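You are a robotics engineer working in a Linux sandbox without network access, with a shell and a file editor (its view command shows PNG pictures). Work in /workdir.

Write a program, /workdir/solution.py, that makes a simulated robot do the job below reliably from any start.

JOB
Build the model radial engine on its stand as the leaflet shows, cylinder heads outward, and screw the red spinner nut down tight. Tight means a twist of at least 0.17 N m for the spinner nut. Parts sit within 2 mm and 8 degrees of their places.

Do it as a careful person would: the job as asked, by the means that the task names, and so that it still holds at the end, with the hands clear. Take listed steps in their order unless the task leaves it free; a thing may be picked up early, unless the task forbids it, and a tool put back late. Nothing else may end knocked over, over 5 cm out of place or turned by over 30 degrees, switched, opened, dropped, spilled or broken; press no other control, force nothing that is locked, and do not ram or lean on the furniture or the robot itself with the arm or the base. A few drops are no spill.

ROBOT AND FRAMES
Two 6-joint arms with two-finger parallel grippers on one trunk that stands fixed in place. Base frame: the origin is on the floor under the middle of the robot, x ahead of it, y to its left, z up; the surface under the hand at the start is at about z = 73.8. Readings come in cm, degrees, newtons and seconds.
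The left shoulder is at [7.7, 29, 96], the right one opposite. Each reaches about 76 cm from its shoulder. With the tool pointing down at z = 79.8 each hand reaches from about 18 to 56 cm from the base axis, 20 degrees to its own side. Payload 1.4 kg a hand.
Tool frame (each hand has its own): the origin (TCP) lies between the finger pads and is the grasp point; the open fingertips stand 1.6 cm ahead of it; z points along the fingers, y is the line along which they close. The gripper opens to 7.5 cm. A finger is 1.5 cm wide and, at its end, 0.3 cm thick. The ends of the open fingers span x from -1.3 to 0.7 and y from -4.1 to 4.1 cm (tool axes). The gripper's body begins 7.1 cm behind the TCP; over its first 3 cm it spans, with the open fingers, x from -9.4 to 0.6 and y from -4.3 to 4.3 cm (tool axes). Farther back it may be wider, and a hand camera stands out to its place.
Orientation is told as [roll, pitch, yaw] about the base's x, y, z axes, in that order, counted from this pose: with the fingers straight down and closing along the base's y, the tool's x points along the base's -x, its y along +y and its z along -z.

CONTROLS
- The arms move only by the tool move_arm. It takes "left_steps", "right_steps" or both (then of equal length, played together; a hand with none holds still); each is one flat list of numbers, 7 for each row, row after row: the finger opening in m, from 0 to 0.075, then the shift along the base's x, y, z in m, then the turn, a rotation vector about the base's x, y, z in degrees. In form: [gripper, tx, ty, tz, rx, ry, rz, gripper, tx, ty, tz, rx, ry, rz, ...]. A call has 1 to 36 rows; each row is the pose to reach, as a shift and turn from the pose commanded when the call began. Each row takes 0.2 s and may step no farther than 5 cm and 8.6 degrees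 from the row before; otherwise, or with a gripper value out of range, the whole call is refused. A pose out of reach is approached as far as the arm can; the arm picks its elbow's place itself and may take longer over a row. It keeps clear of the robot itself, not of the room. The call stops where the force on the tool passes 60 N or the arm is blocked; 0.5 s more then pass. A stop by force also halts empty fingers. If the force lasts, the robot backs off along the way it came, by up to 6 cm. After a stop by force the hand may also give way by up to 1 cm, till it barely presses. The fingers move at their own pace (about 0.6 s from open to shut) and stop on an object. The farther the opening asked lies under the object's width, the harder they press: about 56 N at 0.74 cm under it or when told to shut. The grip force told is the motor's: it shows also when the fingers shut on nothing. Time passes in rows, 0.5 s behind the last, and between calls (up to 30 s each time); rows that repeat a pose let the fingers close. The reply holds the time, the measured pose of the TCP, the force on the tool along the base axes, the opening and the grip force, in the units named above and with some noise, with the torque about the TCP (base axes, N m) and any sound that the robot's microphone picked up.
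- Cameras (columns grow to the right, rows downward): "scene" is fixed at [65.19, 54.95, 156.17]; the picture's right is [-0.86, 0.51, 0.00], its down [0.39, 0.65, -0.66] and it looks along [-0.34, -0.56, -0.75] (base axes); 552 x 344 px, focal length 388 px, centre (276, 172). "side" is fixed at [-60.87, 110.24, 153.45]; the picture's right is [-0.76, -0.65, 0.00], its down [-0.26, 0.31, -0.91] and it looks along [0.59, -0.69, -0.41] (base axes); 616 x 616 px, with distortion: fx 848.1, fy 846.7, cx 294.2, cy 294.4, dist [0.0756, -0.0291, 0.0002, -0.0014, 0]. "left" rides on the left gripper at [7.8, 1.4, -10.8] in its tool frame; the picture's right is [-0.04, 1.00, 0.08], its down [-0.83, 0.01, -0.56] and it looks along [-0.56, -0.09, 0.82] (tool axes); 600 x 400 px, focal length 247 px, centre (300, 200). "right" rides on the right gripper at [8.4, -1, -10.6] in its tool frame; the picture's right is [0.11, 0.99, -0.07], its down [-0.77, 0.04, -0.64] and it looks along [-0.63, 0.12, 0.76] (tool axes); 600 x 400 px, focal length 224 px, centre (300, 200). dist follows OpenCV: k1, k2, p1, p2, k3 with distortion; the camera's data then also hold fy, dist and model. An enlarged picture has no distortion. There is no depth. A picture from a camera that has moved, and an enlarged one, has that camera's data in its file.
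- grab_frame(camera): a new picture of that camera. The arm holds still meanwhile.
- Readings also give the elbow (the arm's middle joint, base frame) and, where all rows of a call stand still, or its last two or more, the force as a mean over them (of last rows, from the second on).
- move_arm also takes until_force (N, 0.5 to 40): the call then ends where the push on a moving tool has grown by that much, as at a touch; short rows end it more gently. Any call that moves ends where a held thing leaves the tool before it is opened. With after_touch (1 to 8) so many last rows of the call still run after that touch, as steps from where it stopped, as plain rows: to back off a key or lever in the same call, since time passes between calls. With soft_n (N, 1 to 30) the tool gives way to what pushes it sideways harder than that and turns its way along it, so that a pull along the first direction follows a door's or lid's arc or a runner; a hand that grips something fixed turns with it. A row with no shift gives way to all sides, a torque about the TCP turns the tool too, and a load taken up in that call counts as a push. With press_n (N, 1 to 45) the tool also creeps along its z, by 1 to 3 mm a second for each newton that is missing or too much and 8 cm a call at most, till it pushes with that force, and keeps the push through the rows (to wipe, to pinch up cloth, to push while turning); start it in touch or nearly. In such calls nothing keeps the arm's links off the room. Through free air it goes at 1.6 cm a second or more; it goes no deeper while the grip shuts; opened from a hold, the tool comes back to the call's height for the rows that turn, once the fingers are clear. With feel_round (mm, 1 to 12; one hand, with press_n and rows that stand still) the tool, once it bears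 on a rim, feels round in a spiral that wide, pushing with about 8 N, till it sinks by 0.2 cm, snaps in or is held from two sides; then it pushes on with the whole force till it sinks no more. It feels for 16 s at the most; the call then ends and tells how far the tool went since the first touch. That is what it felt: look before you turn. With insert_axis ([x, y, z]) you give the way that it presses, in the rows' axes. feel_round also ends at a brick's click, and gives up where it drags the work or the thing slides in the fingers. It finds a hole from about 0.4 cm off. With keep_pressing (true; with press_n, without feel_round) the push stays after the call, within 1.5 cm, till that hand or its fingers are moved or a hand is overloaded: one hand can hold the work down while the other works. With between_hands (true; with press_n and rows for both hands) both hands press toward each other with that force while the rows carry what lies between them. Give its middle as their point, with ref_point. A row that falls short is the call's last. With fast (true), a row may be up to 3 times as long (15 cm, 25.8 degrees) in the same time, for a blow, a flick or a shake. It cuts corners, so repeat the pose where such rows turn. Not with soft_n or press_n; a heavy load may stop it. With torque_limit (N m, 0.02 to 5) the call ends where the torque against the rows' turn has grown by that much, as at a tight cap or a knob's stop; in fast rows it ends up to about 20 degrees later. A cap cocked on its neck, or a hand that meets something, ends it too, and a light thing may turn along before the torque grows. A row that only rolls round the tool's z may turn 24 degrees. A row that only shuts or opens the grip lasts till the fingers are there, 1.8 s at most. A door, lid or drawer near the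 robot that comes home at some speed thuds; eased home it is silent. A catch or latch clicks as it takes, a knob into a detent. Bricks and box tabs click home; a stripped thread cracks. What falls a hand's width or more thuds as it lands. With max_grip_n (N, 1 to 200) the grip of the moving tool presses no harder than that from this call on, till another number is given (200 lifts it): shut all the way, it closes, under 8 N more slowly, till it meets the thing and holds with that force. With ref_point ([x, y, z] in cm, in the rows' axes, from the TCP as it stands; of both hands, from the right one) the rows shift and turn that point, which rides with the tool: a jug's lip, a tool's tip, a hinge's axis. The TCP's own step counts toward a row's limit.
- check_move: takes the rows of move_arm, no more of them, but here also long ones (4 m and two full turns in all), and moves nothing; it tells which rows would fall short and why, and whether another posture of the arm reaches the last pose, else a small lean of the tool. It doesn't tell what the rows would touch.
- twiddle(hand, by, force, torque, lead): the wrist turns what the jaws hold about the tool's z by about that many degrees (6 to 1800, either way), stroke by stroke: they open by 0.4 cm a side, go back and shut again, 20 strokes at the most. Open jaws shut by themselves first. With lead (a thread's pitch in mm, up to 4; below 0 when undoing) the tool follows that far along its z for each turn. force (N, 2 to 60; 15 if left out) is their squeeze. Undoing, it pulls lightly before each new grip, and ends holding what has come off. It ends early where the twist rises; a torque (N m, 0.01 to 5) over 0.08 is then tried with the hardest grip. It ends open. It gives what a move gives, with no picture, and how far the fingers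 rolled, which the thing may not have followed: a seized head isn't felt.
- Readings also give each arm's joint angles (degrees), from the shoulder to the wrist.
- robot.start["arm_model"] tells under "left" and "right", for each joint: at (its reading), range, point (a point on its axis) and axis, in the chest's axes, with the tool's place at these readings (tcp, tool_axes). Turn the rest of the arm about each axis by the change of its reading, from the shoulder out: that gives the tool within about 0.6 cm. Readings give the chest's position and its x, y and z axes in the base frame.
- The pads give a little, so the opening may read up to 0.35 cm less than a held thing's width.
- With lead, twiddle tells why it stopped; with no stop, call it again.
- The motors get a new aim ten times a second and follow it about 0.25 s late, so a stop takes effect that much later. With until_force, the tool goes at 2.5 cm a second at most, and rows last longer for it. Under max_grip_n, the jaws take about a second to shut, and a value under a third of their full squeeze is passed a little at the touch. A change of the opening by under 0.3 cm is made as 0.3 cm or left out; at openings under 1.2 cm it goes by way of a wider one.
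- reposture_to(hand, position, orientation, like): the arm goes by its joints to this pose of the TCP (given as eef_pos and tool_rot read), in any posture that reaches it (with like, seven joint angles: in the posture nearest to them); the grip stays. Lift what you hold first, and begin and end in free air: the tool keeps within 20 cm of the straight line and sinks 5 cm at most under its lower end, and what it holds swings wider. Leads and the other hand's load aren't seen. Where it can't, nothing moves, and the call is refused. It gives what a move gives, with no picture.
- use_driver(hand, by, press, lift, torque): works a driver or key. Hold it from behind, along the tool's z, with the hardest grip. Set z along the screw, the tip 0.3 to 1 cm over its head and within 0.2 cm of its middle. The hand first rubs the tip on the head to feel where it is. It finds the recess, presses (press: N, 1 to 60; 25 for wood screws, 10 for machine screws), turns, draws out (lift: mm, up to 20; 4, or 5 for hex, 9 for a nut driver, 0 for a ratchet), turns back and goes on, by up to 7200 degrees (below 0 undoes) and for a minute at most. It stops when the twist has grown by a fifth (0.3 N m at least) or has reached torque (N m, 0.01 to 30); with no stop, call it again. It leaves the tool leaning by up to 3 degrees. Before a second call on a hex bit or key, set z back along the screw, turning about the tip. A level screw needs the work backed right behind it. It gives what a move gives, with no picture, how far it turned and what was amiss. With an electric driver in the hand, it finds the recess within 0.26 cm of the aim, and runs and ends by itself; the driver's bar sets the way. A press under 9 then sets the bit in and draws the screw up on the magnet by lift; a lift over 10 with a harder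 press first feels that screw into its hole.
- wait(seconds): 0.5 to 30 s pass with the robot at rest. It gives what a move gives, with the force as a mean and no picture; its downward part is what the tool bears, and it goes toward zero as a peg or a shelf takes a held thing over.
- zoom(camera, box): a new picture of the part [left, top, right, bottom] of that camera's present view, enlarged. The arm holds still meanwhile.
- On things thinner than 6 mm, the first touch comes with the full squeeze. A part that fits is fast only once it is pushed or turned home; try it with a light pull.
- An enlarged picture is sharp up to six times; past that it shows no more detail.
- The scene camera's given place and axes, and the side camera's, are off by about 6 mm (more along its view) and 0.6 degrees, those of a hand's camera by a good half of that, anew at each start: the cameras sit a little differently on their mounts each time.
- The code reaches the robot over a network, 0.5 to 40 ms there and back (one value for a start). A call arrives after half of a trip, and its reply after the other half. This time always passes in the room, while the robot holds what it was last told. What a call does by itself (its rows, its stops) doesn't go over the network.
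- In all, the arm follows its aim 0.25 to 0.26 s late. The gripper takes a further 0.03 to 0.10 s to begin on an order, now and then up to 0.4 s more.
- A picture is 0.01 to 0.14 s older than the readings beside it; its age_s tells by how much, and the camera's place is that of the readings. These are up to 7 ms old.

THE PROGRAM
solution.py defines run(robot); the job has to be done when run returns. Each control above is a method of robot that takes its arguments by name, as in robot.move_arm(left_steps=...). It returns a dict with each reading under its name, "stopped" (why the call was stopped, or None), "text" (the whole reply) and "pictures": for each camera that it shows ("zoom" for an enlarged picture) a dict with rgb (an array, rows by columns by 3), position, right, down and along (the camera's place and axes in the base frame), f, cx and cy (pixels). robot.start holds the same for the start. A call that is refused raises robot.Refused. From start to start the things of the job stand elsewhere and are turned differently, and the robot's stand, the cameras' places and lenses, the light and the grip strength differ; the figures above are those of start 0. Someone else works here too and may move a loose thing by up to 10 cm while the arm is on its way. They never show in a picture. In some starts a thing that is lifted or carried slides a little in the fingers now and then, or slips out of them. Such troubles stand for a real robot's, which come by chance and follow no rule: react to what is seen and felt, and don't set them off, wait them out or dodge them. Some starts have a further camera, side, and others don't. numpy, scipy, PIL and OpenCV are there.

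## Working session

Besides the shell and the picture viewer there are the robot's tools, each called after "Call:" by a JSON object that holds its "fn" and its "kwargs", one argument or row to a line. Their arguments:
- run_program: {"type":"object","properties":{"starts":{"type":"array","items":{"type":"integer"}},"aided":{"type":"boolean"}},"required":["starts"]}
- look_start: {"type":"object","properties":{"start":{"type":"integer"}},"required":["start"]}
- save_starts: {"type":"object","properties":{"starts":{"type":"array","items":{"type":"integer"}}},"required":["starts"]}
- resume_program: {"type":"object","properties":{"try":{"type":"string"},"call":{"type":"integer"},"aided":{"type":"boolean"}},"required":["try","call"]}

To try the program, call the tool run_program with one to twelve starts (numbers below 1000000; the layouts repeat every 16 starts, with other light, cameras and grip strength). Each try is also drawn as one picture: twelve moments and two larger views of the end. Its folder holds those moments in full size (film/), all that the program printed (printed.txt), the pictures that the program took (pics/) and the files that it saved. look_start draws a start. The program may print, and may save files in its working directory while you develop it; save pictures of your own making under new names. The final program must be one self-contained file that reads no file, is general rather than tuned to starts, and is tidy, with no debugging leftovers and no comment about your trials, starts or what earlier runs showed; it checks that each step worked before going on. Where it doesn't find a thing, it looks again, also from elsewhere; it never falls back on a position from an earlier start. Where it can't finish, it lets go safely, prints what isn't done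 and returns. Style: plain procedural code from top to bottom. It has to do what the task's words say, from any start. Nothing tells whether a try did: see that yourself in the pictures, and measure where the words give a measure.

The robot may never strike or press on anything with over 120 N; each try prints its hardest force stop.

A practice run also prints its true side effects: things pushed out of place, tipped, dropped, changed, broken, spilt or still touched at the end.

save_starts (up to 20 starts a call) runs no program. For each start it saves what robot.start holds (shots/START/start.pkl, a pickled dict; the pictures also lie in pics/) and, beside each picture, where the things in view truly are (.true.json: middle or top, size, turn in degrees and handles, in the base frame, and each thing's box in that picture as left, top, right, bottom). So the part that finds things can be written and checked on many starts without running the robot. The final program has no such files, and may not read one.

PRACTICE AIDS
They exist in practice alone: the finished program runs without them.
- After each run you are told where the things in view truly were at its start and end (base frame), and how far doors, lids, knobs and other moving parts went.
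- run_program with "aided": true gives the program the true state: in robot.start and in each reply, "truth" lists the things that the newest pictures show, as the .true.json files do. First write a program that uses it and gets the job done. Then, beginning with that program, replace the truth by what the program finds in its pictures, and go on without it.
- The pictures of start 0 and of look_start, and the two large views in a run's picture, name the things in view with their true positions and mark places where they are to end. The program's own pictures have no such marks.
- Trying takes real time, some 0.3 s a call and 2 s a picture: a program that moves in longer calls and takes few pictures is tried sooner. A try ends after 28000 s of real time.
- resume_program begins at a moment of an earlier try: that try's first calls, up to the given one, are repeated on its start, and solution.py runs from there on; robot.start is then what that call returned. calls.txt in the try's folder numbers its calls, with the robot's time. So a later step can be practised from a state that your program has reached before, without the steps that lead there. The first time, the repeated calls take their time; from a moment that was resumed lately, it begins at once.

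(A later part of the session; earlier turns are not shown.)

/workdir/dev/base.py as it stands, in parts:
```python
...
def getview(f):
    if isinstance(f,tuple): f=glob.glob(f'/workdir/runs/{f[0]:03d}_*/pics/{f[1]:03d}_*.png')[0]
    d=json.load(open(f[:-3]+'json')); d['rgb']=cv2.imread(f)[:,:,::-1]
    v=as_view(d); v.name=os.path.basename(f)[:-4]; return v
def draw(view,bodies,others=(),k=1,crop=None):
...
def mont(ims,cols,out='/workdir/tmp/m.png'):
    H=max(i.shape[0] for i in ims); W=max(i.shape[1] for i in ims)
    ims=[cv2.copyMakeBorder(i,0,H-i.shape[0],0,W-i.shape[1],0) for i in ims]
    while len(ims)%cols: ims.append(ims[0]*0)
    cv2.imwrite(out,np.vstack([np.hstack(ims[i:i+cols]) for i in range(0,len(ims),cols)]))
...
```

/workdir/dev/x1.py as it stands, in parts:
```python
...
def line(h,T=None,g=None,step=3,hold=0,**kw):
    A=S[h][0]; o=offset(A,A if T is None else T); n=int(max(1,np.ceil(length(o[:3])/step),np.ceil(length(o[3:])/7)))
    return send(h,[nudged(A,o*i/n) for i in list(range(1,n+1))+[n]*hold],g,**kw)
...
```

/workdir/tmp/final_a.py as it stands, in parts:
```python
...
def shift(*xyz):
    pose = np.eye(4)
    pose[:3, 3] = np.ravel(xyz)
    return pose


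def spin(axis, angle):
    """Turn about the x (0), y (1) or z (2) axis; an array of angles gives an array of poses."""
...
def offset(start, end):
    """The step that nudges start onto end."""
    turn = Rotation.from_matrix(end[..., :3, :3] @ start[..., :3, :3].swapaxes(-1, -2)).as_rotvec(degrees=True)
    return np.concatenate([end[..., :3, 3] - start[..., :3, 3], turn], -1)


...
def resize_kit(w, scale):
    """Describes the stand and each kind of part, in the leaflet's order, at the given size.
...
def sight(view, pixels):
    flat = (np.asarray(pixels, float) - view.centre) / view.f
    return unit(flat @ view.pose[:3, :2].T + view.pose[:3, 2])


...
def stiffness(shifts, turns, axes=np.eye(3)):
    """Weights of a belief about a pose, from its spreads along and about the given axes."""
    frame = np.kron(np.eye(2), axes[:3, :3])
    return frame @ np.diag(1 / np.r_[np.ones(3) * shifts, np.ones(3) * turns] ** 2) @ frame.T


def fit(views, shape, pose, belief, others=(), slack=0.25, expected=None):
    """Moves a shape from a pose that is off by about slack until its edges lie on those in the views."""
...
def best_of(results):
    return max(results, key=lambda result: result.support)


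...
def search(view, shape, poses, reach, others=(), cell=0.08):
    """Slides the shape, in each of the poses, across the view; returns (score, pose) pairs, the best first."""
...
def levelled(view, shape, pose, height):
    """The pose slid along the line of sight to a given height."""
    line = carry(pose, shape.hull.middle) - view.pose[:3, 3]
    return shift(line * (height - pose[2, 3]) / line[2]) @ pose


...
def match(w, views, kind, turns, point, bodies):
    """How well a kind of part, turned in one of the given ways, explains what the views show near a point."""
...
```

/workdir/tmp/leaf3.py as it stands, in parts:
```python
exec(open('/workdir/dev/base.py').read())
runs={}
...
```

Call:
{"fn": "run_program", "kwargs": {
  "starts": [2000,2001,2002,2003,2004,2005,2006,2007]
}}

```text
start 2000: the program ran to its end; ended at 1266 s after 742 calls; force stops 0; side effects: none; picture: runs/033_start2000/film.png
truly, at the start (base frame, cm): engine stand middle [47.3, -0.6, 77.5], turned -83.0 degrees; model crankshaft middle [45.9, 31.8, 79.3], turned -119.0 degrees; finned cylinder middle [41.4, -35.3, 76.1], turned 159.0 degrees; finned cylinder middle [54.9, -18.3, 76.1], turned -152.0 degrees; finned cylinder middle [43.2, -16.3, 76.1], turned 165.0 degrees; finned cylinder middle [31.5, 25.2, 76.1], turned -41.0 degrees; finned cylinder middle [30.2, -1.3, 76.1], turned -71.0 degrees; finned cylinder middle [49.7, 23.4, 76.1], turned 39.0 degrees; finned cylinder middle [38.6, 34.5, 76.1], turned -8.0 degrees; finned cylinder middle [50.1, -33.8, 76.1], turned 26.0 degrees; finned cylinder middle [56.1, 22.3, 76.1], turned -132.0 degrees; ignition ring middle [61.1, -29.2, 75.2], turned 143.0 degrees; large brass gear middle [49.3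, -44.3, 74.9], turned 165.0 degrees; gear cover middle [25.4, 11.7, 75.2], turned 156.0 degrees; small steel gear middle [44.2, -24.0, 75.2], turned 95.0 degrees; nose case middle [34.9, -35.7, 75.4], turned 102.0 degrees
truly, at the end (base frame, cm): engine stand middle [47.3, -0.6, 77.5], turned -84.0 degrees; model crankshaft middle [47.3, -0.6, 83.8], turned -175.0 degrees; finned cylinder middle [40.7, 0.9, 78.9], turned 166.0 degrees; finned cylinder middle [44.6, -6.8, 78.9], turned -114.0 degrees; finned cylinder middle [49.2, -7.1, 78.9], turned -74.0 degrees; finned cylinder middle [51.9, 4.3, 78.9], turned 47.0 degrees; finned cylinder middle [43.3, 4.8, 78.9], turned 126.0 degrees; finned cylinder middle [52.8, -4.3, 78.9], turned -34.0 degrees; finned cylinder middle [41.2, -3.7, 78.9], turned -153.0 degrees; finned cylinder middle [54.0, 0.2, 78.9], turned 7.0 degrees; finned cylinder middle [47.7, 6.1, 78.9], turned 86.0 degrees; ignition ring middle [47.3, -0.7, 80.8], turned 169.0 degrees; large brass gear middle [47.3, -0.6, 81.0], turned -89.0 degrees; gear cover middle [47.2, -0.6, 82.2], turned 35.0 degrees; small steel gear middle [47.2, -0.6, 83.4], turned 170.0 degrees; nose case middle [47.2, -0.6, 84.6], turned 82.0 degrees
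The engine is built and its spinner nut is tight.

start 2001: the program ran to its end; ended at 1335 s after 827 calls; force stops 0; side effects: none; picture: runs/033_start2001/film.png
truly, at the start (base frame, cm): engine stand middle [41.8, -10.1, 78.3], turned -88.0 degrees; model crankshaft middle [49.9, 23.0, 80.3], turned 75.0 degrees; finned cylinder middle [33.5, -39.0, 76.7], turned -88.0 degrees; finned cylinder middle [26.6, -23.0, 76.7], turned -51.0 degrees; finned cylinder middle [29.8, 13.4, 76.7], turned -96.0 degrees; finned cylinder middle [35.3, 21.2, 76.7], turned -97.0 degrees; finned cylinder middle [27.1, -10.7, 76.7], turned -65.0 degrees; finned cylinder middle [52.5, 16.9, 76.7], turned 164.0 degrees; finned cylinder middle [53.9, 2.7, 76.7], turned 74.0 degrees; finned cylinder middle [45.9, -45.2, 76.7], turned -163.0 degrees; finned cylinder middle [24.8, 9.0, 76.3], turned -159.0 degrees; ignition ring middle [40.3, -27.5, 75.7], turned 142.0 degrees; large brass gear middle [24.0, -33.4, 75.8], turned 173.0 degrees; gear cover middle [24.8, 1.0, 75.6], turned -159.0 degrees; small steel gear middle [24.0, -39.3, 75.7], turned 69.0 degrees; nose case middle [37.4, -43.8, 75.9], turned -71.0 degrees
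truly, at the end (base frame, cm): engine stand middle [41.9, -10.0, 78.3], turned -88.0 degrees; model crankshaft middle [41.9, -10.1, 85.4], turned 1.0 degrees; finned cylinder middle [47.5, -5.0, 79.9], turned 43.0 degrees; finned cylinder middle [47.8, -14.7, 79.9], turned -38.0 degrees; finned cylinder middle [43.4, -17.4, 79.9], turned -78.0 degrees; finned cylinder middle [34.7, -7.7, 79.9], turned 162.0 degrees; finned cylinder middle [49.4, -9.8, 79.9], turned 3.0 degrees; finned cylinder middle [42.9, -2.6, 79.9], turned 82.0 degrees; finned cylinder middle [34.8, -12.9, 79.9], turned -158.0 degrees; finned cylinder middle [37.8, -3.6, 79.9], turned 122.0 degrees; finned cylinder middle [38.3, -16.7, 79.9], turned -118.0 degrees; ignition ring middle [41.8, -10.0, 82.0], turned 12.0 degrees; large brass gear middle [41.9, -10.0, 82.2], turned -83.0 degrees; gear cover middle [41.9, -10.0, 83.6], turned -67.0 degrees; small steel gear middle [41.9, -10.0, 84.9], turned 176.0 degrees; nose case middle [41.9, -10.0, 86.3], turned -10.0 degrees
The engine is built and its spinner nut is tight.

start 2002: the program ran to its end; ended at 1197 s after 746 calls; force stops 0; side effects: none; picture: runs/033_start2002/film.png
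truly, at the start (base frame, cm): engine stand middle [42.1, -8.2, 77.6], turned -93.0 degrees; model crankshaft middle [56.3, 21.7, 79.5], turned 123.0 degrees; finned cylinder middle [44.3, -46.0, 76.1], turned 150.0 degrees; finned cylinder middle [28.0, -18.7, 76.1], turned 63.0 degrees; finned cylinder middle [51.0, 28.1, 76.1], turned 173.0 degrees; finned cylinder middle [40.2, 19.5, 76.1], turned 158.0 degrees; finned cylinder middle [21.7, -21.3, 76.1], turned -50.0 degrees; finned cylinder middle [53.8, 12.1, 76.1], turned -94.0 degrees; finned cylinder middle [34.9, 13.0, 76.1], turned -112.0 degrees; finned cylinder middle [45.2, -35.4, 76.1], turned -77.0 degrees; finned cylinder middle [26.0, -8.3, 76.1], turned 10.0 degrees; ignition ring middle [37.0, -30.4, 75.1], turned -106.0 degrees; large brass gear middle [29.5, 1.8, 75.3], turned -146.0 degrees; gear cover middle [31.7, -40.9, 75.3], turned 46.0 degrees; small steel gear middle [21.3, -39.8, 75.2], turned 22.0 degrees; nose case middle [30.3, -26.2, 75.3], turned 127.0 degrees
truly, at the end (base frame, cm): engine stand middle [42.1, -8.1, 77.6], turned -93.0 degrees; model crankshaft middle [42.1, -8.1, 84.3], turned 85.0 degrees; finned cylinder middle [47.3, -13.1, 79.1], turned -43.0 degrees; finned cylinder middle [49.2, -8.6, 79.1], turned -3.0 degrees; finned cylinder middle [38.9, -1.8, 79.1], turned 117.0 degrees; finned cylinder middle [43.7, -1.2, 79.1], turned 76.0 degrees; finned cylinder middle [42.9, -15.2, 79.1], turned -83.0 degrees; finned cylinder middle [38.1, -14.1, 79.1], turned -123.0 degrees; finned cylinder middle [35.5, -5.3, 79.1], turned 157.0 degrees; finned cylinder middle [47.8, -3.9, 79.1], turned 37.0 degrees; finned cylinder middle [35.3, -10.2, 79.1], turned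 -163.0 degrees; ignition ring middle [42.1, -8.2, 81.1], turned -102.0 degrees; large brass gear middle [42.1, -8.1, 81.3], turned 180.0 degrees; gear cover middle [42.0, -8.1, 82.6], turned 72.0 degrees; small steel gear middle [42.0, -8.1, 83.8], turned -92.0 degrees; nose case middle [42.0, -8.1, 85.1], turned 92.0 degrees
The engine is built and its spinner nut is tight.

start 2003: the program ran to its end; ended at 1324 s after 789 calls; force stops 0; side effects: none; picture: runs/033_start2003/film.png
truly, at the start (base frame, cm): engine stand middle [46.5, -21.2, 78.4], turned -167.0 degrees; model crankshaft middle [59.2, 16.5, 80.4], turned -167.0 degrees; finned cylinder middle [51.7, -45.8, 76.9], turned -12.0 degrees; finned cylinder middle [42.4, 0.1, 76.9], turned 178.0 degrees; finned cylinder middle [33.8, -2.7, 76.9], turned -139.0 degrees; finned cylinder middle [45.2, 14.2, 76.9], turned 119.0 degrees; finned cylinder middle [23.1, -39.6, 76.6], turned 175.0 degrees; finned cylinder middle [58.5, 5.9, 76.9], turned -42.0 degrees; finned cylinder middle [61.2, -1.3, 76.9], turned -128.0 degrees; finned cylinder middle [45.0, -52.3, 76.9], turned 139.0 degrees; finned cylinder middle [39.1, 18.3, 76.9], turned 138.0 degrees; ignition ring middle [50.0, -38.2, 75.9], turned 59.0 degrees; large brass gear middle [41.4, 8.0, 76.0], turned -160.0 degrees; gear cover middle [33.4, -48.6, 76.1], turned -125.0 degrees; small steel gear middle [38.9, -38.6, 75.9], turned 159.0 degrees; nose case middle [35.2, -34.4, 76.1], turned -107.0 degrees
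truly, at the end (base frame, cm): engine stand middle [46.6, -21.3, 78.4], turned -167.0 degrees; model crankshaft middle [46.6, -21.3, 85.3], turned -169.0 degrees; finned cylinder middle [53.9, -20.9, 79.9], turned 3.0 degrees; finned cylinder middle [47.5, -14.0, 79.9], turned 83.0 degrees; finned cylinder middle [52.4, -25.6, 79.9], turned -37.0 degrees; finned cylinder middle [52.0, -16.3, 79.9], turned 43.0 degrees; finned cylinder middle [39.8, -24.0, 79.9], turned -157.0 degrees; finned cylinder middle [39.6, -19.1, 79.9], turned 163.0 degrees; finned cylinder middle [43.2, -27.7, 79.9], turned -118.0 degrees; finned cylinder middle [48.1, -28.4, 79.9], turned -78.0 degrees; finned cylinder middle [42.6, -15.1, 79.9], turned 123.0 degrees; ignition ring middle [46.6, -21.3, 82.0], turned 64.0 degrees; large brass gear middle [46.6, -21.3, 82.1], turned 163.0 degrees; gear cover middle [46.6, -21.3, 83.5], turned -100.0 degrees; small steel gear middle [46.6, -21.3, 84.8], turned 170.0 degrees; nose case middle [46.6, -21.3, 86.1], turned -81.0 degrees
The engine is built and its spinner nut is tight.

start 2004: the program ran to its end; ended at 1183 s after 738 calls; force stops 0; side effects: none; picture: runs/033_start2004/film.png
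truly, at the start (base frame, cm): engine stand middle [44.9, 2.7, 77.0], turned -76.0 degrees; model crankshaft middle [41.4, 33.3, 78.9], turned -174.0 degrees; finned cylinder middle [52.9, -22.6, 75.5], turned 141.0 degrees; finned cylinder middle [26.9, -17.0, 74.7], turned -95.0 degrees; finned cylinder middle [29.6, 9.4, 75.5], turned 166.0 degrees; finned cylinder middle [28.6, 29.1, 75.5], turned 55.0 degrees; finned cylinder middle [51.4, -9.4, 75.5], turned -103.0 degrees; finned cylinder middle [45.8, 27.8, 75.5], turned -134.0 degrees; finned cylinder middle [29.7, 20.8, 75.5], turned 103.0 degrees; finned cylinder middle [38.1, -31.5, 75.5], turned -89.0 degrees; finned cylinder middle [48.1, 16.5, 75.5], turned 105.0 degrees; ignition ring middle [45.3, -19.9, 74.6], turned -98.0 degrees; large brass gear middle [45.9, -30.8, 74.7], turned -124.0 degrees; gear cover middle [21.6, 18.7, 74.4], turned 0.0 degrees; small steel gear middle [48.8, -38.0, 73.7], turned 42.0 degrees; nose case middle [32.4, -33.6, 74.7], turned 120.0 degrees
truly, at the end (base frame, cm): engine stand middle [44.9, 2.8, 77.0], turned -76.0 degrees; model crankshaft middle [44.9, 2.8, 83.6], turned 102.0 degrees; finned cylinder middle [43.0, -4.0, 78.5], turned -106.0 degrees; finned cylinder middle [40.1, 7.8, 78.5], turned 134.0 degrees; finned cylinder middle [47.8, -3.7, 78.5], turned -66.0 degrees; finned cylinder middle [51.8, 4.4, 78.5], turned 14.0 degrees; finned cylinder middle [37.9, 3.5, 78.5], turned 174.0 degrees; finned cylinder middle [49.1, 8.5, 78.5], turned 54.0 degrees; finned cylinder middle [39.1, -1.1, 78.5], turned -146.0 degrees; finned cylinder middle [51.3, -0.4, 78.5], turned -26.0 degrees; finned cylinder middle [44.5, 9.8, 78.5], turned 94.0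 degrees; ignition ring middle [44.9, 2.8, 80.5], turned -54.0 degrees; large brass gear middle [44.9, 2.8, 80.6], turned -35.0 degrees; gear cover middle [44.9, 2.8, 81.9], turned 119.0 degrees; small steel gear middle [44.9, 2.8, 83.2], turned 102.0 degrees; nose case middle [44.9, 2.8, 84.4], turned 104.0 degrees
The engine is built and its spinner nut is tight.

start 2005: the program ran to its end; ended at 1191 s after 755 calls; force stops 0; side effects: none; picture: runs/033_start2005/film.png
truly, at the start (base frame, cm): engine stand middle [56.4, -10.2, 77.0], turned 166.0 degrees; model crankshaft middle [62.4, 21.4, 78.9], turned -53.0 degrees; finned cylinder middle [62.5, -39.9, 75.5], turned -79.0 degrees; finned cylinder middle [34.7, -15.6, 75.1], turned -130.0 degrees; finned cylinder middle [40.2, -9.6, 75.5], turned 173.0 degrees; finned cylinder middle [48.5, 18.9, 75.5], turned 64.0 degrees; finned cylinder middle [38.4, 3.2, 75.5], turned 91.0 degrees; finned cylinder middle [60.8, 13.8, 75.5], turned -168.0 degrees; finned cylinder middle [67.5, 27.3, 75.5], turned -177.0 degrees; finned cylinder middle [43.1, -26.9, 75.5], turned 57.0 degrees; finned cylinder middle [40.1, 17.7, 75.5], turned 68.0 degrees; ignition ring middle [52.0, -27.6, 74.5], turned 3.0 degrees; large brass gear middle [36.6, -31.2, 74.6], turned -78.0 degrees; gear cover middle [41.2, 24.8, 74.6], turned -93.0 degrees; small steel gear middle [40.0, -40.5, 74.5], turned -146.0 degrees; nose case middle [40.4, -48.0, 73.8], turned 165.0 degrees
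truly, at the end (base frame, cm): engine stand middle [56.4, -10.2, 77.0], turned 166.0 degrees; model crankshaft middle [56.4, -10.2, 83.9], turned -105.0 degrees; finned cylinder middle [63.2, -13.2, 78.5], turned -24.0 degrees; finned cylinder middle [51.2, -5.1, 78.5], turned 136.0 degrees; finned cylinder middle [55.6, -2.9, 78.5], turned 96.0 degrees; finned cylinder middle [54.6, -17.3, 78.5], turned -104.0 degrees; finned cylinder middle [60.5, -4.2, 78.5], turned 57.0 degrees; finned cylinder middle [49.1, -9.7, 78.5], turned 176.0 degrees; finned cylinder middle [50.5, -14.5, 78.5], turned -144.0 degrees; finned cylinder middle [63.5, -8.2, 78.5], turned 16.0 degrees; finned cylinder middle [59.6, -16.7, 78.5], turned -64.0 degrees; ignition ring middle [56.4, -10.2, 80.6], turned 3.0 degrees; large brass gear middle [56.4, -10.2, 80.7], turned -121.0 degrees; gear cover middle [56.4, -10.2, 82.1], turned -141.0 degrees; small steel gear middle [56.4, -10.2, 83.4], turned 178.0 degrees; nose case middle [56.4, -10.2, 84.7], turned 148.0 degrees
The engine is built and its spinner nut is tight.

start 2006: the program ran to its end; ended at 1368 s after 842 calls; force stops 0; side effects: none; picture: runs/033_start2006/film.png
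truly, at the start (base frame, cm): engine stand middle [56.4, -0.1, 77.9], turned -88.0 degrees; model crankshaft middle [64.2, 31.3, 79.9], turned 93.0 degrees; finned cylinder middle [65.0, -26.7, 76.4], turned 77.0 degrees; finned cylinder middle [41.5, 5.2, 76.4], turned 5.0 degrees; finned cylinder middle [39.7, -1.7, 76.4], turned 172.0 degrees; finned cylinder middle [46.6, 28.1, 76.4], turned 116.0 degrees; finned cylinder middle [34.5, -20.9, 76.0], turned -179.0 degrees; finned cylinder middle [62.7, 25.6, 76.4], turned 168.0 degrees; finned cylinder middle [41.2, 10.0, 76.4], turned -167.0 degrees; finned cylinder middle [61.0, -38.5, 76.4], turned -3.0 degrees; finned cylinder middle [55.2, 13.7, 76.4], turned -151.0 degrees; ignition ring middle [48.9, -17.7, 75.3], turned -72.0 degrees; large brass gear middle [52.0, -31.3, 75.5], turned -69.0 degrees; gear cover middle [36.4, 19.1, 75.2], turned 151.0 degrees; small steel gear middle [42.3, -24.7, 75.4], turned -30.0 degrees; nose case middle [41.0, -32.0, 75.5], turned 137.0 degrees
truly, at the end (base frame, cm): engine stand middle [56.5, -0.1, 78.0], turned -88.0 degrees; model crankshaft middle [56.5, -0.1, 85.0], turned 91.0 degrees; finned cylinder middle [49.5, -2.9, 79.5], turned -158.0 degrees; finned cylinder middle [64.0, 0.2, 79.5], turned 1.0 degrees; finned cylinder middle [58.1, -7.5, 79.5], turned -78.0 degrees; finned cylinder middle [57.5, 7.4, 79.5], turned 82.0 degrees; finned cylinder middle [62.0, 4.9, 79.5], turned 43.0 degrees; finned cylinder middle [52.5, 6.2, 79.5], turned 122.0 degrees; finned cylinder middle [53.0, -6.7, 79.5], turned -118.0 degrees; finned cylinder middle [62.4, -4.7, 79.5], turned -38.0 degrees; finned cylinder middle [49.4, 2.2, 79.5], turned 163.0 degrees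; ignition ring middle [56.5, -0.1, 81.7], turned -8.0 degrees; large brass gear middle [56.4, -0.1, 81.8], turned -1.0 degrees; gear cover middle [56.5, -0.1, 83.2], turned 79.0 degrees; small steel gear middle [56.4, -0.1, 84.5], turned 50.0 degrees; nose case middle [56.5, -0.1, 85.8], turned -130.0 degrees
The engine is built and its spinner nut is tight.

start 2007: the program ran to its end; ended at 1171 s after 689 calls; force stops 0; side effects: none; picture: runs/033_start2007/film.png
truly, at the start (base frame, cm): engine stand middle [40.9, -5.0, 77.8], turned -86.0 degrees; model crankshaft middle [47.4, 26.7, 79.7], turned 1.0 degrees; finned cylinder middle [54.6, -36.9, 76.2], turned 70.0 degrees; finned cylinder middle [32.2, -18.3, 76.2], turned 18.0 degrees; finned cylinder middle [27.6, -0.7, 76.2], turned -18.0 degrees; finned cylinder middle [33.3, 21.3, 76.2], turned 104.0 degrees; finned cylinder middle [50.0, -17.0, 76.2], turned 117.0 degrees; finned cylinder middle [45.4, 20.5, 76.2], turned -107.0 degrees; finned cylinder middle [53.0, 19.5, 76.2], turned 123.0 degrees; finned cylinder middle [43.9, -38.8, 76.2], turned -175.0 degrees; finned cylinder middle [25.1, 23.0, 76.2], turned -95.0 degrees; ignition ring middle [41.6, -25.4, 75.2], turned -173.0 degrees; large brass gear middle [35.0, -37.6, 75.4], turned 47.0 degrees; gear cover middle [23.1, -10.3, 75.2], turned -16.0 degrees; small steel gear middle [35.4, -30.2, 75.3], turned 119.0 degrees; nose case middle [50.4, -23.8, 75.4], turned 99.0 degrees
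truly, at the end (base frame, cm): engine stand middle [40.9, -5.0, 77.8], turned -87.0 degrees; model crankshaft middle [40.9, -5.0, 84.6], turned -88.0 degrees; finned cylinder middle [37.6, -11.4, 79.3], turned -117.0 degrees; finned cylinder middle [48.1, -4.5, 79.3], turned 4.0 degrees; finned cylinder middle [34.3, -7.9, 79.3], turned -157.0 degrees; finned cylinder middle [41.7, 2.2, 79.3], turned 83.0 degrees; finned cylinder middle [46.7, -9.2, 79.3], turned -36.0 degrees; finned cylinder middle [36.9, 1.1, 79.3], turned 124.0 degrees; finned cylinder middle [33.9, -2.9, 79.3], turned 164.0 degrees; finned cylinder middle [42.6, -12.0, 79.3], turned -76.0 degrees; finned cylinder middle [46.2, 0.0, 79.3], turned 44.0 degrees; ignition ring middle [40.9, -5.0, 81.3], turned -159.0 degrees; large brass gear middle [40.9, -5.0, 81.5], turned 159.0 degrees; gear cover middle [40.9, -5.0, 82.8], turned -39.0 degrees; small steel gear middle [40.9, -5.0, 84.1], turned 81.0 degrees; nose case middle [40.9, -5.0, 85.4], turned 116.0 degrees
The engine is built and its spinner nut is tight.
```

```bash
cd /workdir && cat > tmp/last.py <<'E'
import sys,glob,os,cv2,numpy as np,re
ims=[]
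for d in sorted(glob.glob(f'runs/{sys.argv[1]}_*')):
    fs=sorted(glob.glob(d+'/pics/*zoom*.png'),key=lambda f:int(os.path.basename(f).split('_')[0]))
    for f in fs[-2:]:
        im=cv2.imread(f); im=cv2.resize((255*(im/255.)**.75).astype('uint8')[:,70:-70],(345,300),interpolation=cv2.INTER_AREA); cv2.putText(im,d.split('start')[1],(3,14),0,.5,(0,255,255),1); ims.append(im)
    calls=''.join('z' if 'zoom' in l else 'm' for l in open(d+'/calls.txt') if re.match(r'\d',l))
    pan=[m.start() for m in re.finditer('z{6}',calls)]
    print(d,len(fs),'panoramas',len(pan),'later at calls',[p for p,q in zip(pan[1:],pan) if p-q>22])
while len(ims)%4: ims.append(ims[0]*0)
cv2.imwrite('tmp/m.png',np.vstack([np.hstack(ims[i:i+4]) for i in range(0,len(ims),4)]))
E
python3 tmp/last.py 033
```

```text
runs/033_start2000 318 panoramas 8 later at calls []
runs/033_start2001 384 panoramas 20 later at calls [150, 496]
runs/033_start2002 350 panoramas 14 later at calls [277]
runs/033_start2003 333 panoramas 8 later at calls []
runs/033_start2004 341 panoramas 14 later at calls [98]
runs/033_start2005 323 panoramas 8 later at calls []
runs/033_start2006 352 panoramas 8 later at calls []
runs/033_start2007 293 panoramas 8 later at calls []
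```

View /workdir/tmp/m.png

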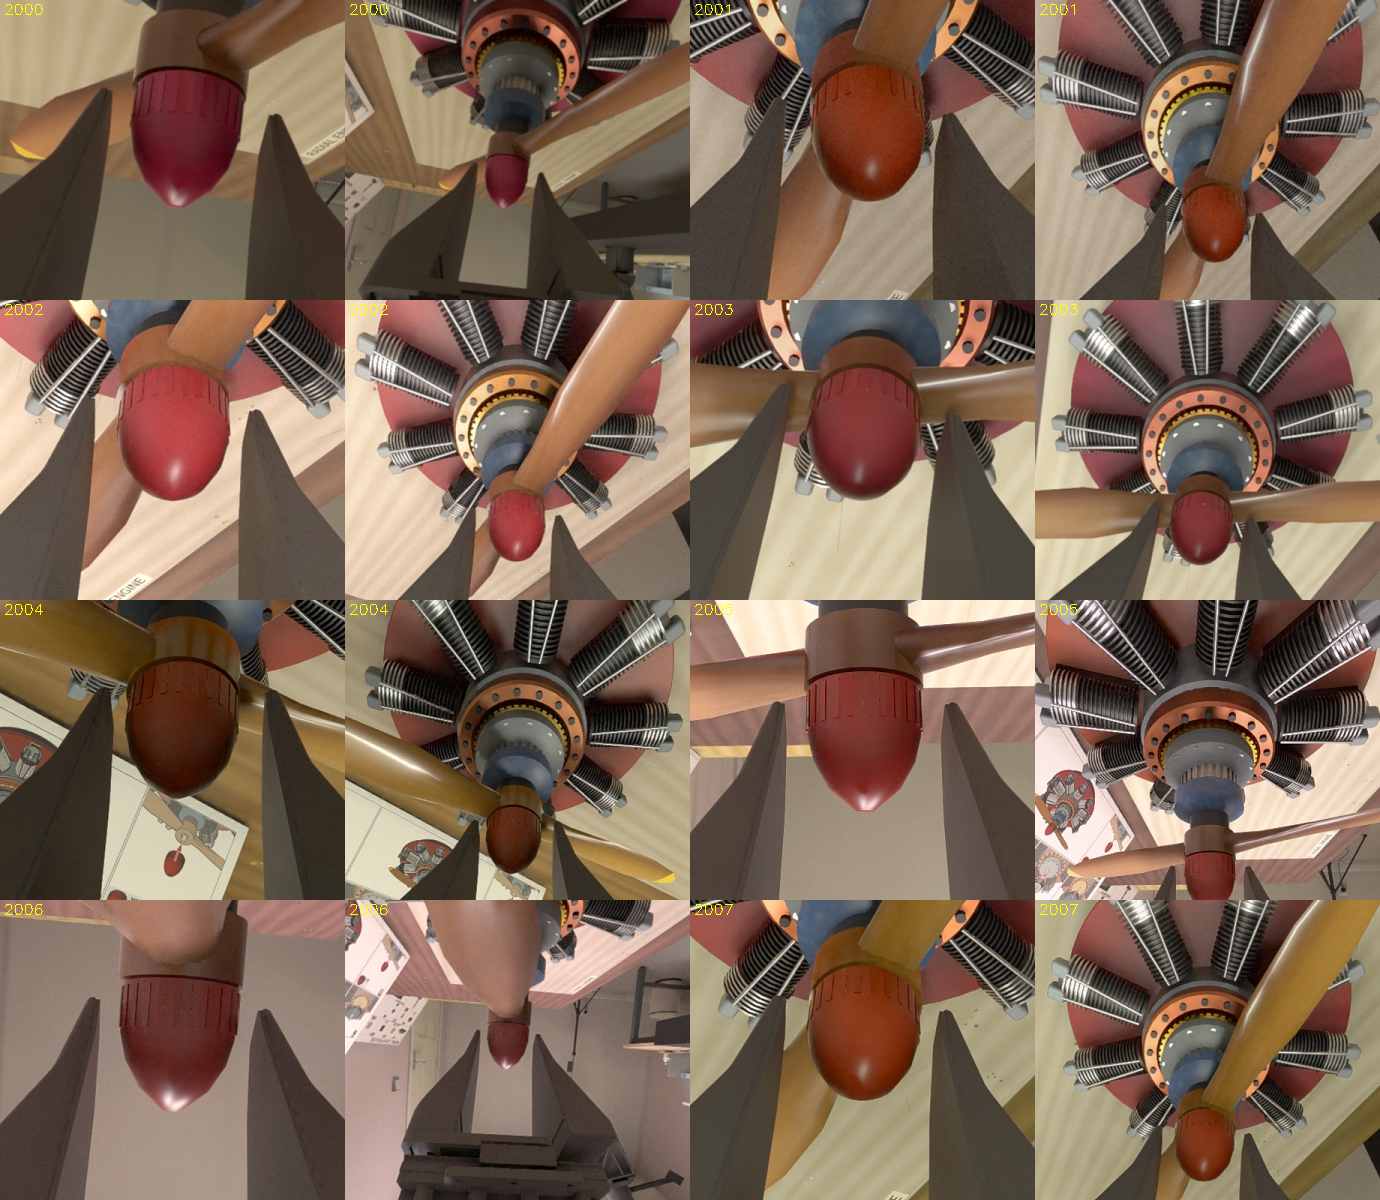

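```bash
cd /workdir && cat > tmp/before.py <<'E'
import sys,glob,os,cv2,numpy as np,re
rows=[]
for d in sorted(glob.glob(f'runs/{sys.argv[1]}_*')):
    fs=sorted(glob.glob(d+'/pics/*zoom*.png'),key=lambda f:int(os.path.basename(f).split('_')[0]))
    L=[l.split() for l in open(d+'/calls.txt') if re.match(r'\d',l)]
    calls=''.join(l[-1][0] for l in L)
    pan=[m.start() for m in re.finditer('z{6}',calls)]
    for p in [p for p,q in zip(pan[1:],pan) if p-q>22]:
        n=calls[:p].count('z'); zs=[i for i,c in enumerate(calls) if c=='z']; print(d,p,calls[p-30:p+6]); ims=[]
        for k in list(range(n-4,n))+[n+36]:
            im=cv2.imread(fs[k]); im=cv2.resize((255*(im/255.)**.75).astype('uint8'),(300,200),interpolation=cv2.INTER_AREA); cv2.putText(im,d.split('start')[1]+f' c{zs[k]+1} {L[zs[k]][1]}s',(3,14),0,.5,(0,255,255),1); ims.append(im)
        rows.append(np.hstack(ims))
cv2.imwrite('tmp/m.png',np.vstack(rows))
E
python3 tmp/before.py 033
```

```text
runs/033_start2001 150 mzmmmmzmzzmzzmzzmzzmzzmmzzmmzmzzzzzz
runs/033_start2001 496 mmzmmmmzmmzzmzzmmmzzmmzzmmmzmmzzzzzz
runs/033_start2002 277 mzmmmmzmzzmzzmzzmzzmzzmmzzmmzmzzzzzz
runs/033_start2004 98 zzzzmmzmmmmzmzzmzzmzzmmzzmmzmmzzzzzz
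```

View /workdir/tmp/m.png

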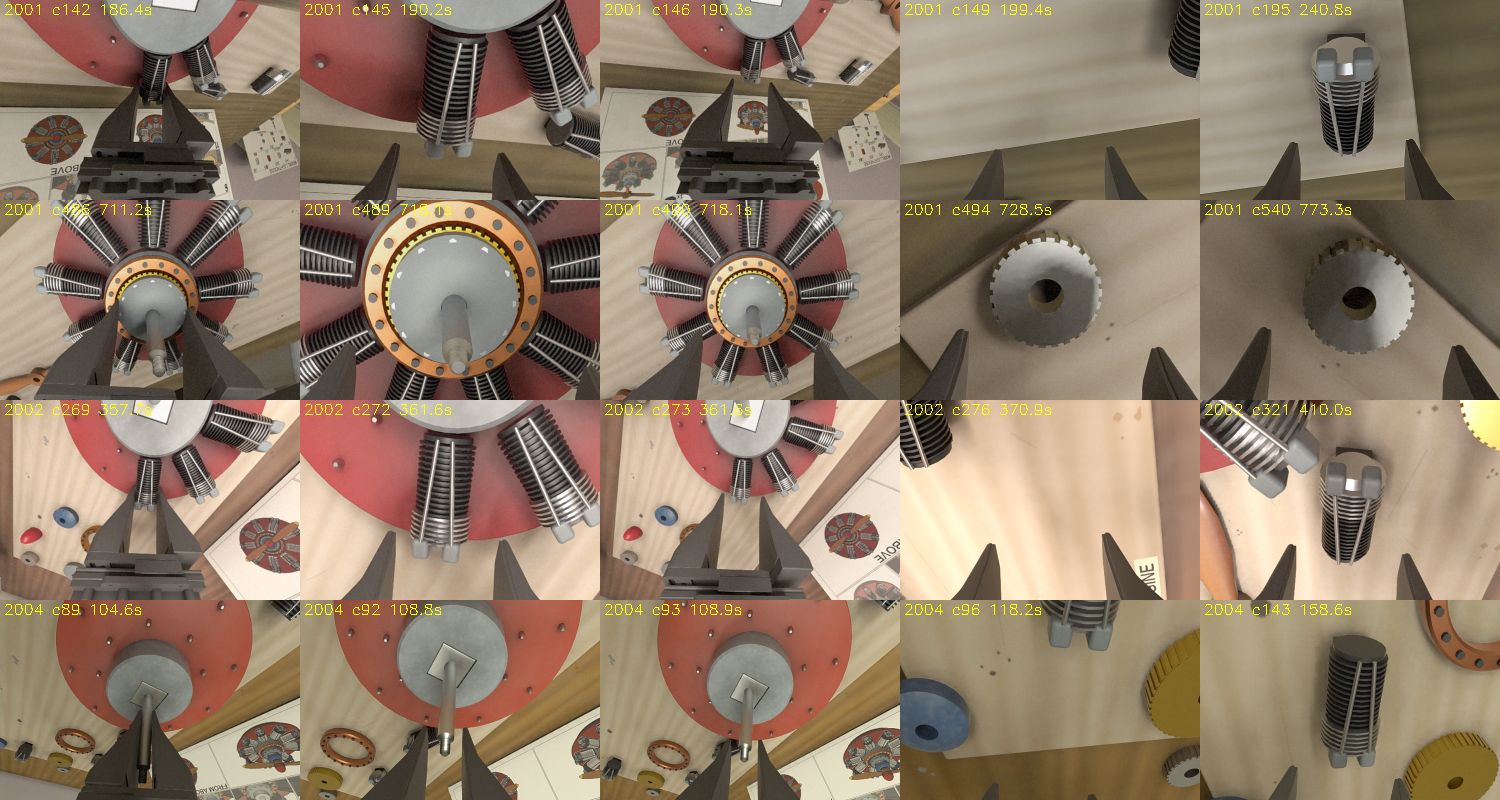

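```bash
cd /workdir && cat > tmp/sg.py <<'E'
exec(open('/workdir/dev/base.py').read())
import re
d='runs/033_start2001'
fs=sorted(glob.glob(d+'/pics/*zoom*.png'),key=lambda f:int(os.path.basename(f).split('_')[0]))
L=[l.split() for l in open(d+'/calls.txt') if re.match(r'\d',l)]; zs=[int(l[0]) for l in L if l[-1]=='zoom']
w=Record(); resize_kit(w,1.06); kind=w.kinds['steel gear']; ims=[]
for c in (494,540):
    v=getview(fs[zs.index(c)]); line=sight(v,(300,195)); p=v.pose[:3,3]+line*(75.7-v.pose[2,3])/line[2]; print(p)
    for dz in (-.6,0,.6):
        pose=shift(p-(0,0,.58-dz))
        pose=levelled(v,kind.shape,search(v,kind.shape,[pose],1.0)[0][1],pose[2,3]); b=stiffness((1,1,.2),5)
        r=fit([v],kind.shape,pose,b,[],.1)
        f=[fit([v],kind.fine,r.pose@t,b,[],.03,pose@t) for t in spin(2,np.arange(0,1,.25)*kind.tooth)]
        print(c,dz,round(r.support,2),offset(pose,r.pose),[round(x.support,2) for x in f])
        if dz==0: ims+=[draw(v,[(kind.shape,r.pose)],k=2,crop=(560,560)),draw(v,[(kind.fine,best_of(f).pose)],k=2,crop=(560,560))]
mont(ims,2)
E
python3 tmp/sg.py; grep -h "lying\|GONE" runs/02[78]_*/log.txt | head -3;  grep -n "note(" src/k_handling.py | head
```

```text
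[ 24.141 -38.635  75.7  ]
494 -0.6 0.56 [-0.135  0.099  0.332  4.881  3.894 -0.481] [np.float64(0.43), np.float64(0.41), np.float64(0.41), np.float64(0.43)]
494 0 0.63 [-0.063  0.04   0.265  1.502 -0.347 -2.083] [np.float64(0.71), np.float64(0.72), np.float64(0.54), np.float64(0.56)]
494 0.6 0.63 [ 0.175 -0.052 -0.318  1.474 -0.182 -2.422] [np.float64(0.71), np.float64(0.71), np.float64(0.54), np.float64(0.56)]
[ 23.542 -39.432  75.7  ]
540 -0.6 0.54 [-0.189 -0.057  0.186  0.488  6.253 -2.262] [np.float64(0.68), np.float64(0.68), np.float64(0.38), np.float64(0.37)]
540 0 0.64 [-0.017  0.044 -0.01   2.659  1.032 -0.704] [np.float64(0.68), np.float64(0.53), np.float64(0.53), np.float64(0.5)]
540 0.6 0.65 [ 0.188  0.183 -0.593  2.591  0.979 -1.219] [np.float64(0.69), np.float64(0.47), np.float64(0.53), np.float64(0.53)]
[ 152s c75 p55] lying crankshaft 0.74 [-0.4   0.21  0.07  0.67 -0.04 -1.02] lean 0.67 z 0.07
[ 192s c98 p65] lying cylinder 0.8 [-0.05  0.24  0.3   0.16 -0.36 -0.09] lean 0.39 z 0.3
[ 237s c125 p79] lying cylinder 0.83 [-0.57  0.1   0.04  0.29  0.31 -0.85] lean 0.43 z 0.04
19:    note("lying", kind.name, result.support, offset(part.pose, alike(kind, result.pose, part.pose)), "lean", lean(result.pose), "z", result.pose[2, 3] - w.stand[2, 3])  #dev
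22:        note("NOT THERE")  #dev
36:        note("held hidden")  #dev
50:    note("held", np.array([r.support for r in results]), int(result.seen), offset(part.in_hand, seen), "gap", arm.gap, "SLID" * bool(part.support and not close_to(part.in_hand, seen, 0.25, 4)))  #dev
65:    note("engine", result.support, int(result.seen), offset(w.stand, result.pose), "WEAK" * bool(result.support < 0.68))  #dev
79:    note("sits?", kind.name, offset(seat, alike(kind, pose, seat)), "along", along, "across", length(miss[:3] - along * line))  #dev
99:        note("RELEASED" if not bearing else "REVIEWED", result.support, int(result.seen))  #dev
111:    note("NOT SEATED", len(results))  #dev
121:        note("LOST", arm.held.kind.name, arm.tool[:3, 3])  #dev
166:        note("REPLAN pick")  #dev
```

View /workdir/tmp/m.png

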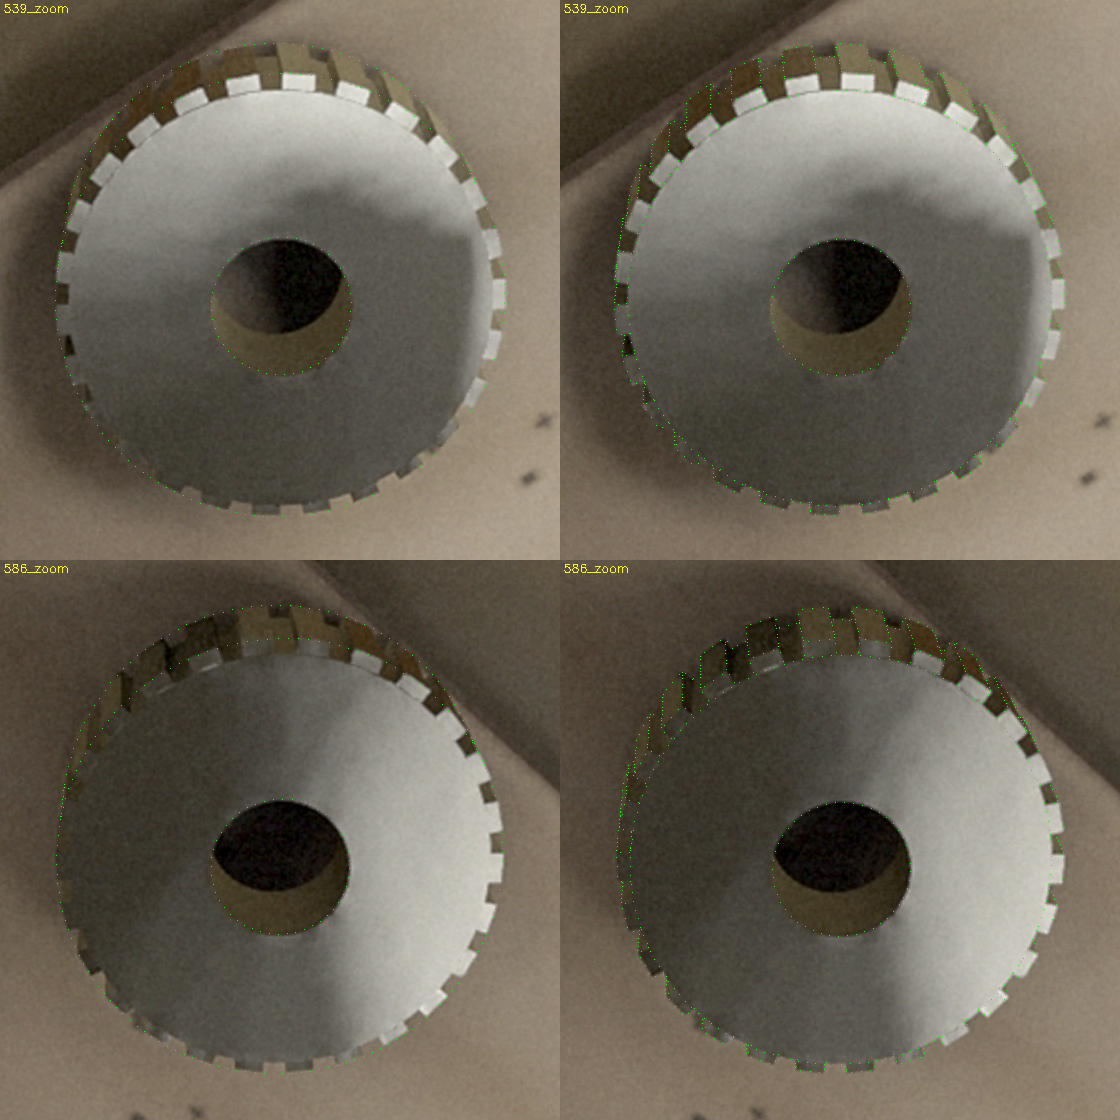

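```bash
cd /workdir && python3 - <<'E'
import re,glob,collections,numpy as np
S=collections.defaultdict(list)
for f in sorted(glob.glob('runs/02[78]_*/log.txt')):
    kind=None
    for l in open(f):
        if m:=re.search(r'\] lying (\D+) ([\d.]+) \[',l): kind=m[1]; k=kind+(f[5:8] if 'gear' == kind[-4:] else ''); S[k,'lying'].append(float(m[2]))
        elif m:=re.search(r'\] held \[([^]]*)\]',l): S[k,'held'].append(max(map(float,m[1].split())))
        elif m:=re.search(r'RELEASED ([\d.]+) (\d+)',l):
            if int(m[2])>150: S[k,'rel'].append(float(m[1]))
        elif m:=re.search(r'\] engine ([\d.]+)',l): S[k,'engine'].append(float(m[1]))
for k in dict.fromkeys(k for k,_ in S): print(f'{k:16}',*[f"{t} {np.min(S[k,t]):.2f}/{np.percentile(S[k,t],10):.2f}/{np.median(S[k,t]):.2f}" for t in ('lying','held','rel','engine') if S[k,t]])
E
```

```text
crankshaft       lying 0.68/0.73/0.78 held 0.71/0.73/0.80 rel 0.75/0.77/0.82 engine 0.76/0.80/0.84
cylinder         lying 0.71/0.78/0.83 held 0.53/0.72/0.80 rel 0.71/0.76/0.82 engine 0.65/0.72/0.77
brass gear027    lying 0.45/0.58/0.71 held 0.61/0.64/0.69 rel 0.55/0.56/0.60 engine 0.67/0.70/0.74
ignition ring    lying 0.77/0.82/0.89 held 0.71/0.77/0.85 rel 0.67/0.80/0.88 engine 0.63/0.71/0.74
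gear cover       lying 0.76/0.84/0.89 held 0.63/0.79/0.86 rel 0.82/0.85/0.90 engine 0.64/0.68/0.74
steel gear027    lying 0.39/0.56/0.64 held 0.52/0.55/0.62 rel 0.59/0.59/0.62 engine 0.61/0.68/0.72
nose case        lying 0.84/0.91/0.92 held 0.76/0.81/0.86 rel 0.78/0.81/0.84 engine 0.67/0.69/0.73
spacer           lying 0.74/0.81/0.91 held 0.73/0.78/0.85 rel 0.71/0.74/0.81 engine 0.58/0.70/0.74
propeller        lying 0.81/0.85/0.88 held 0.74/0.78/0.83 rel 0.85/0.85/0.85 engine 0.71/0.73/0.77
spinner nut      lying 0.79/0.83/0.88 held 0.78/0.83/0.85 engine 0.51/0.58/0.70
brass gear028    lying 0.58/0.64/0.70 held 0.60/0.69/0.76 rel 0.58/0.63/0.67 engine 0.68/0.71/0.77
steel gear028    lying 0.67/0.68/0.71 held 0.65/0.70/0.75 rel 0.61/0.65/0.73 engine 0.65/0.68/0.74
```

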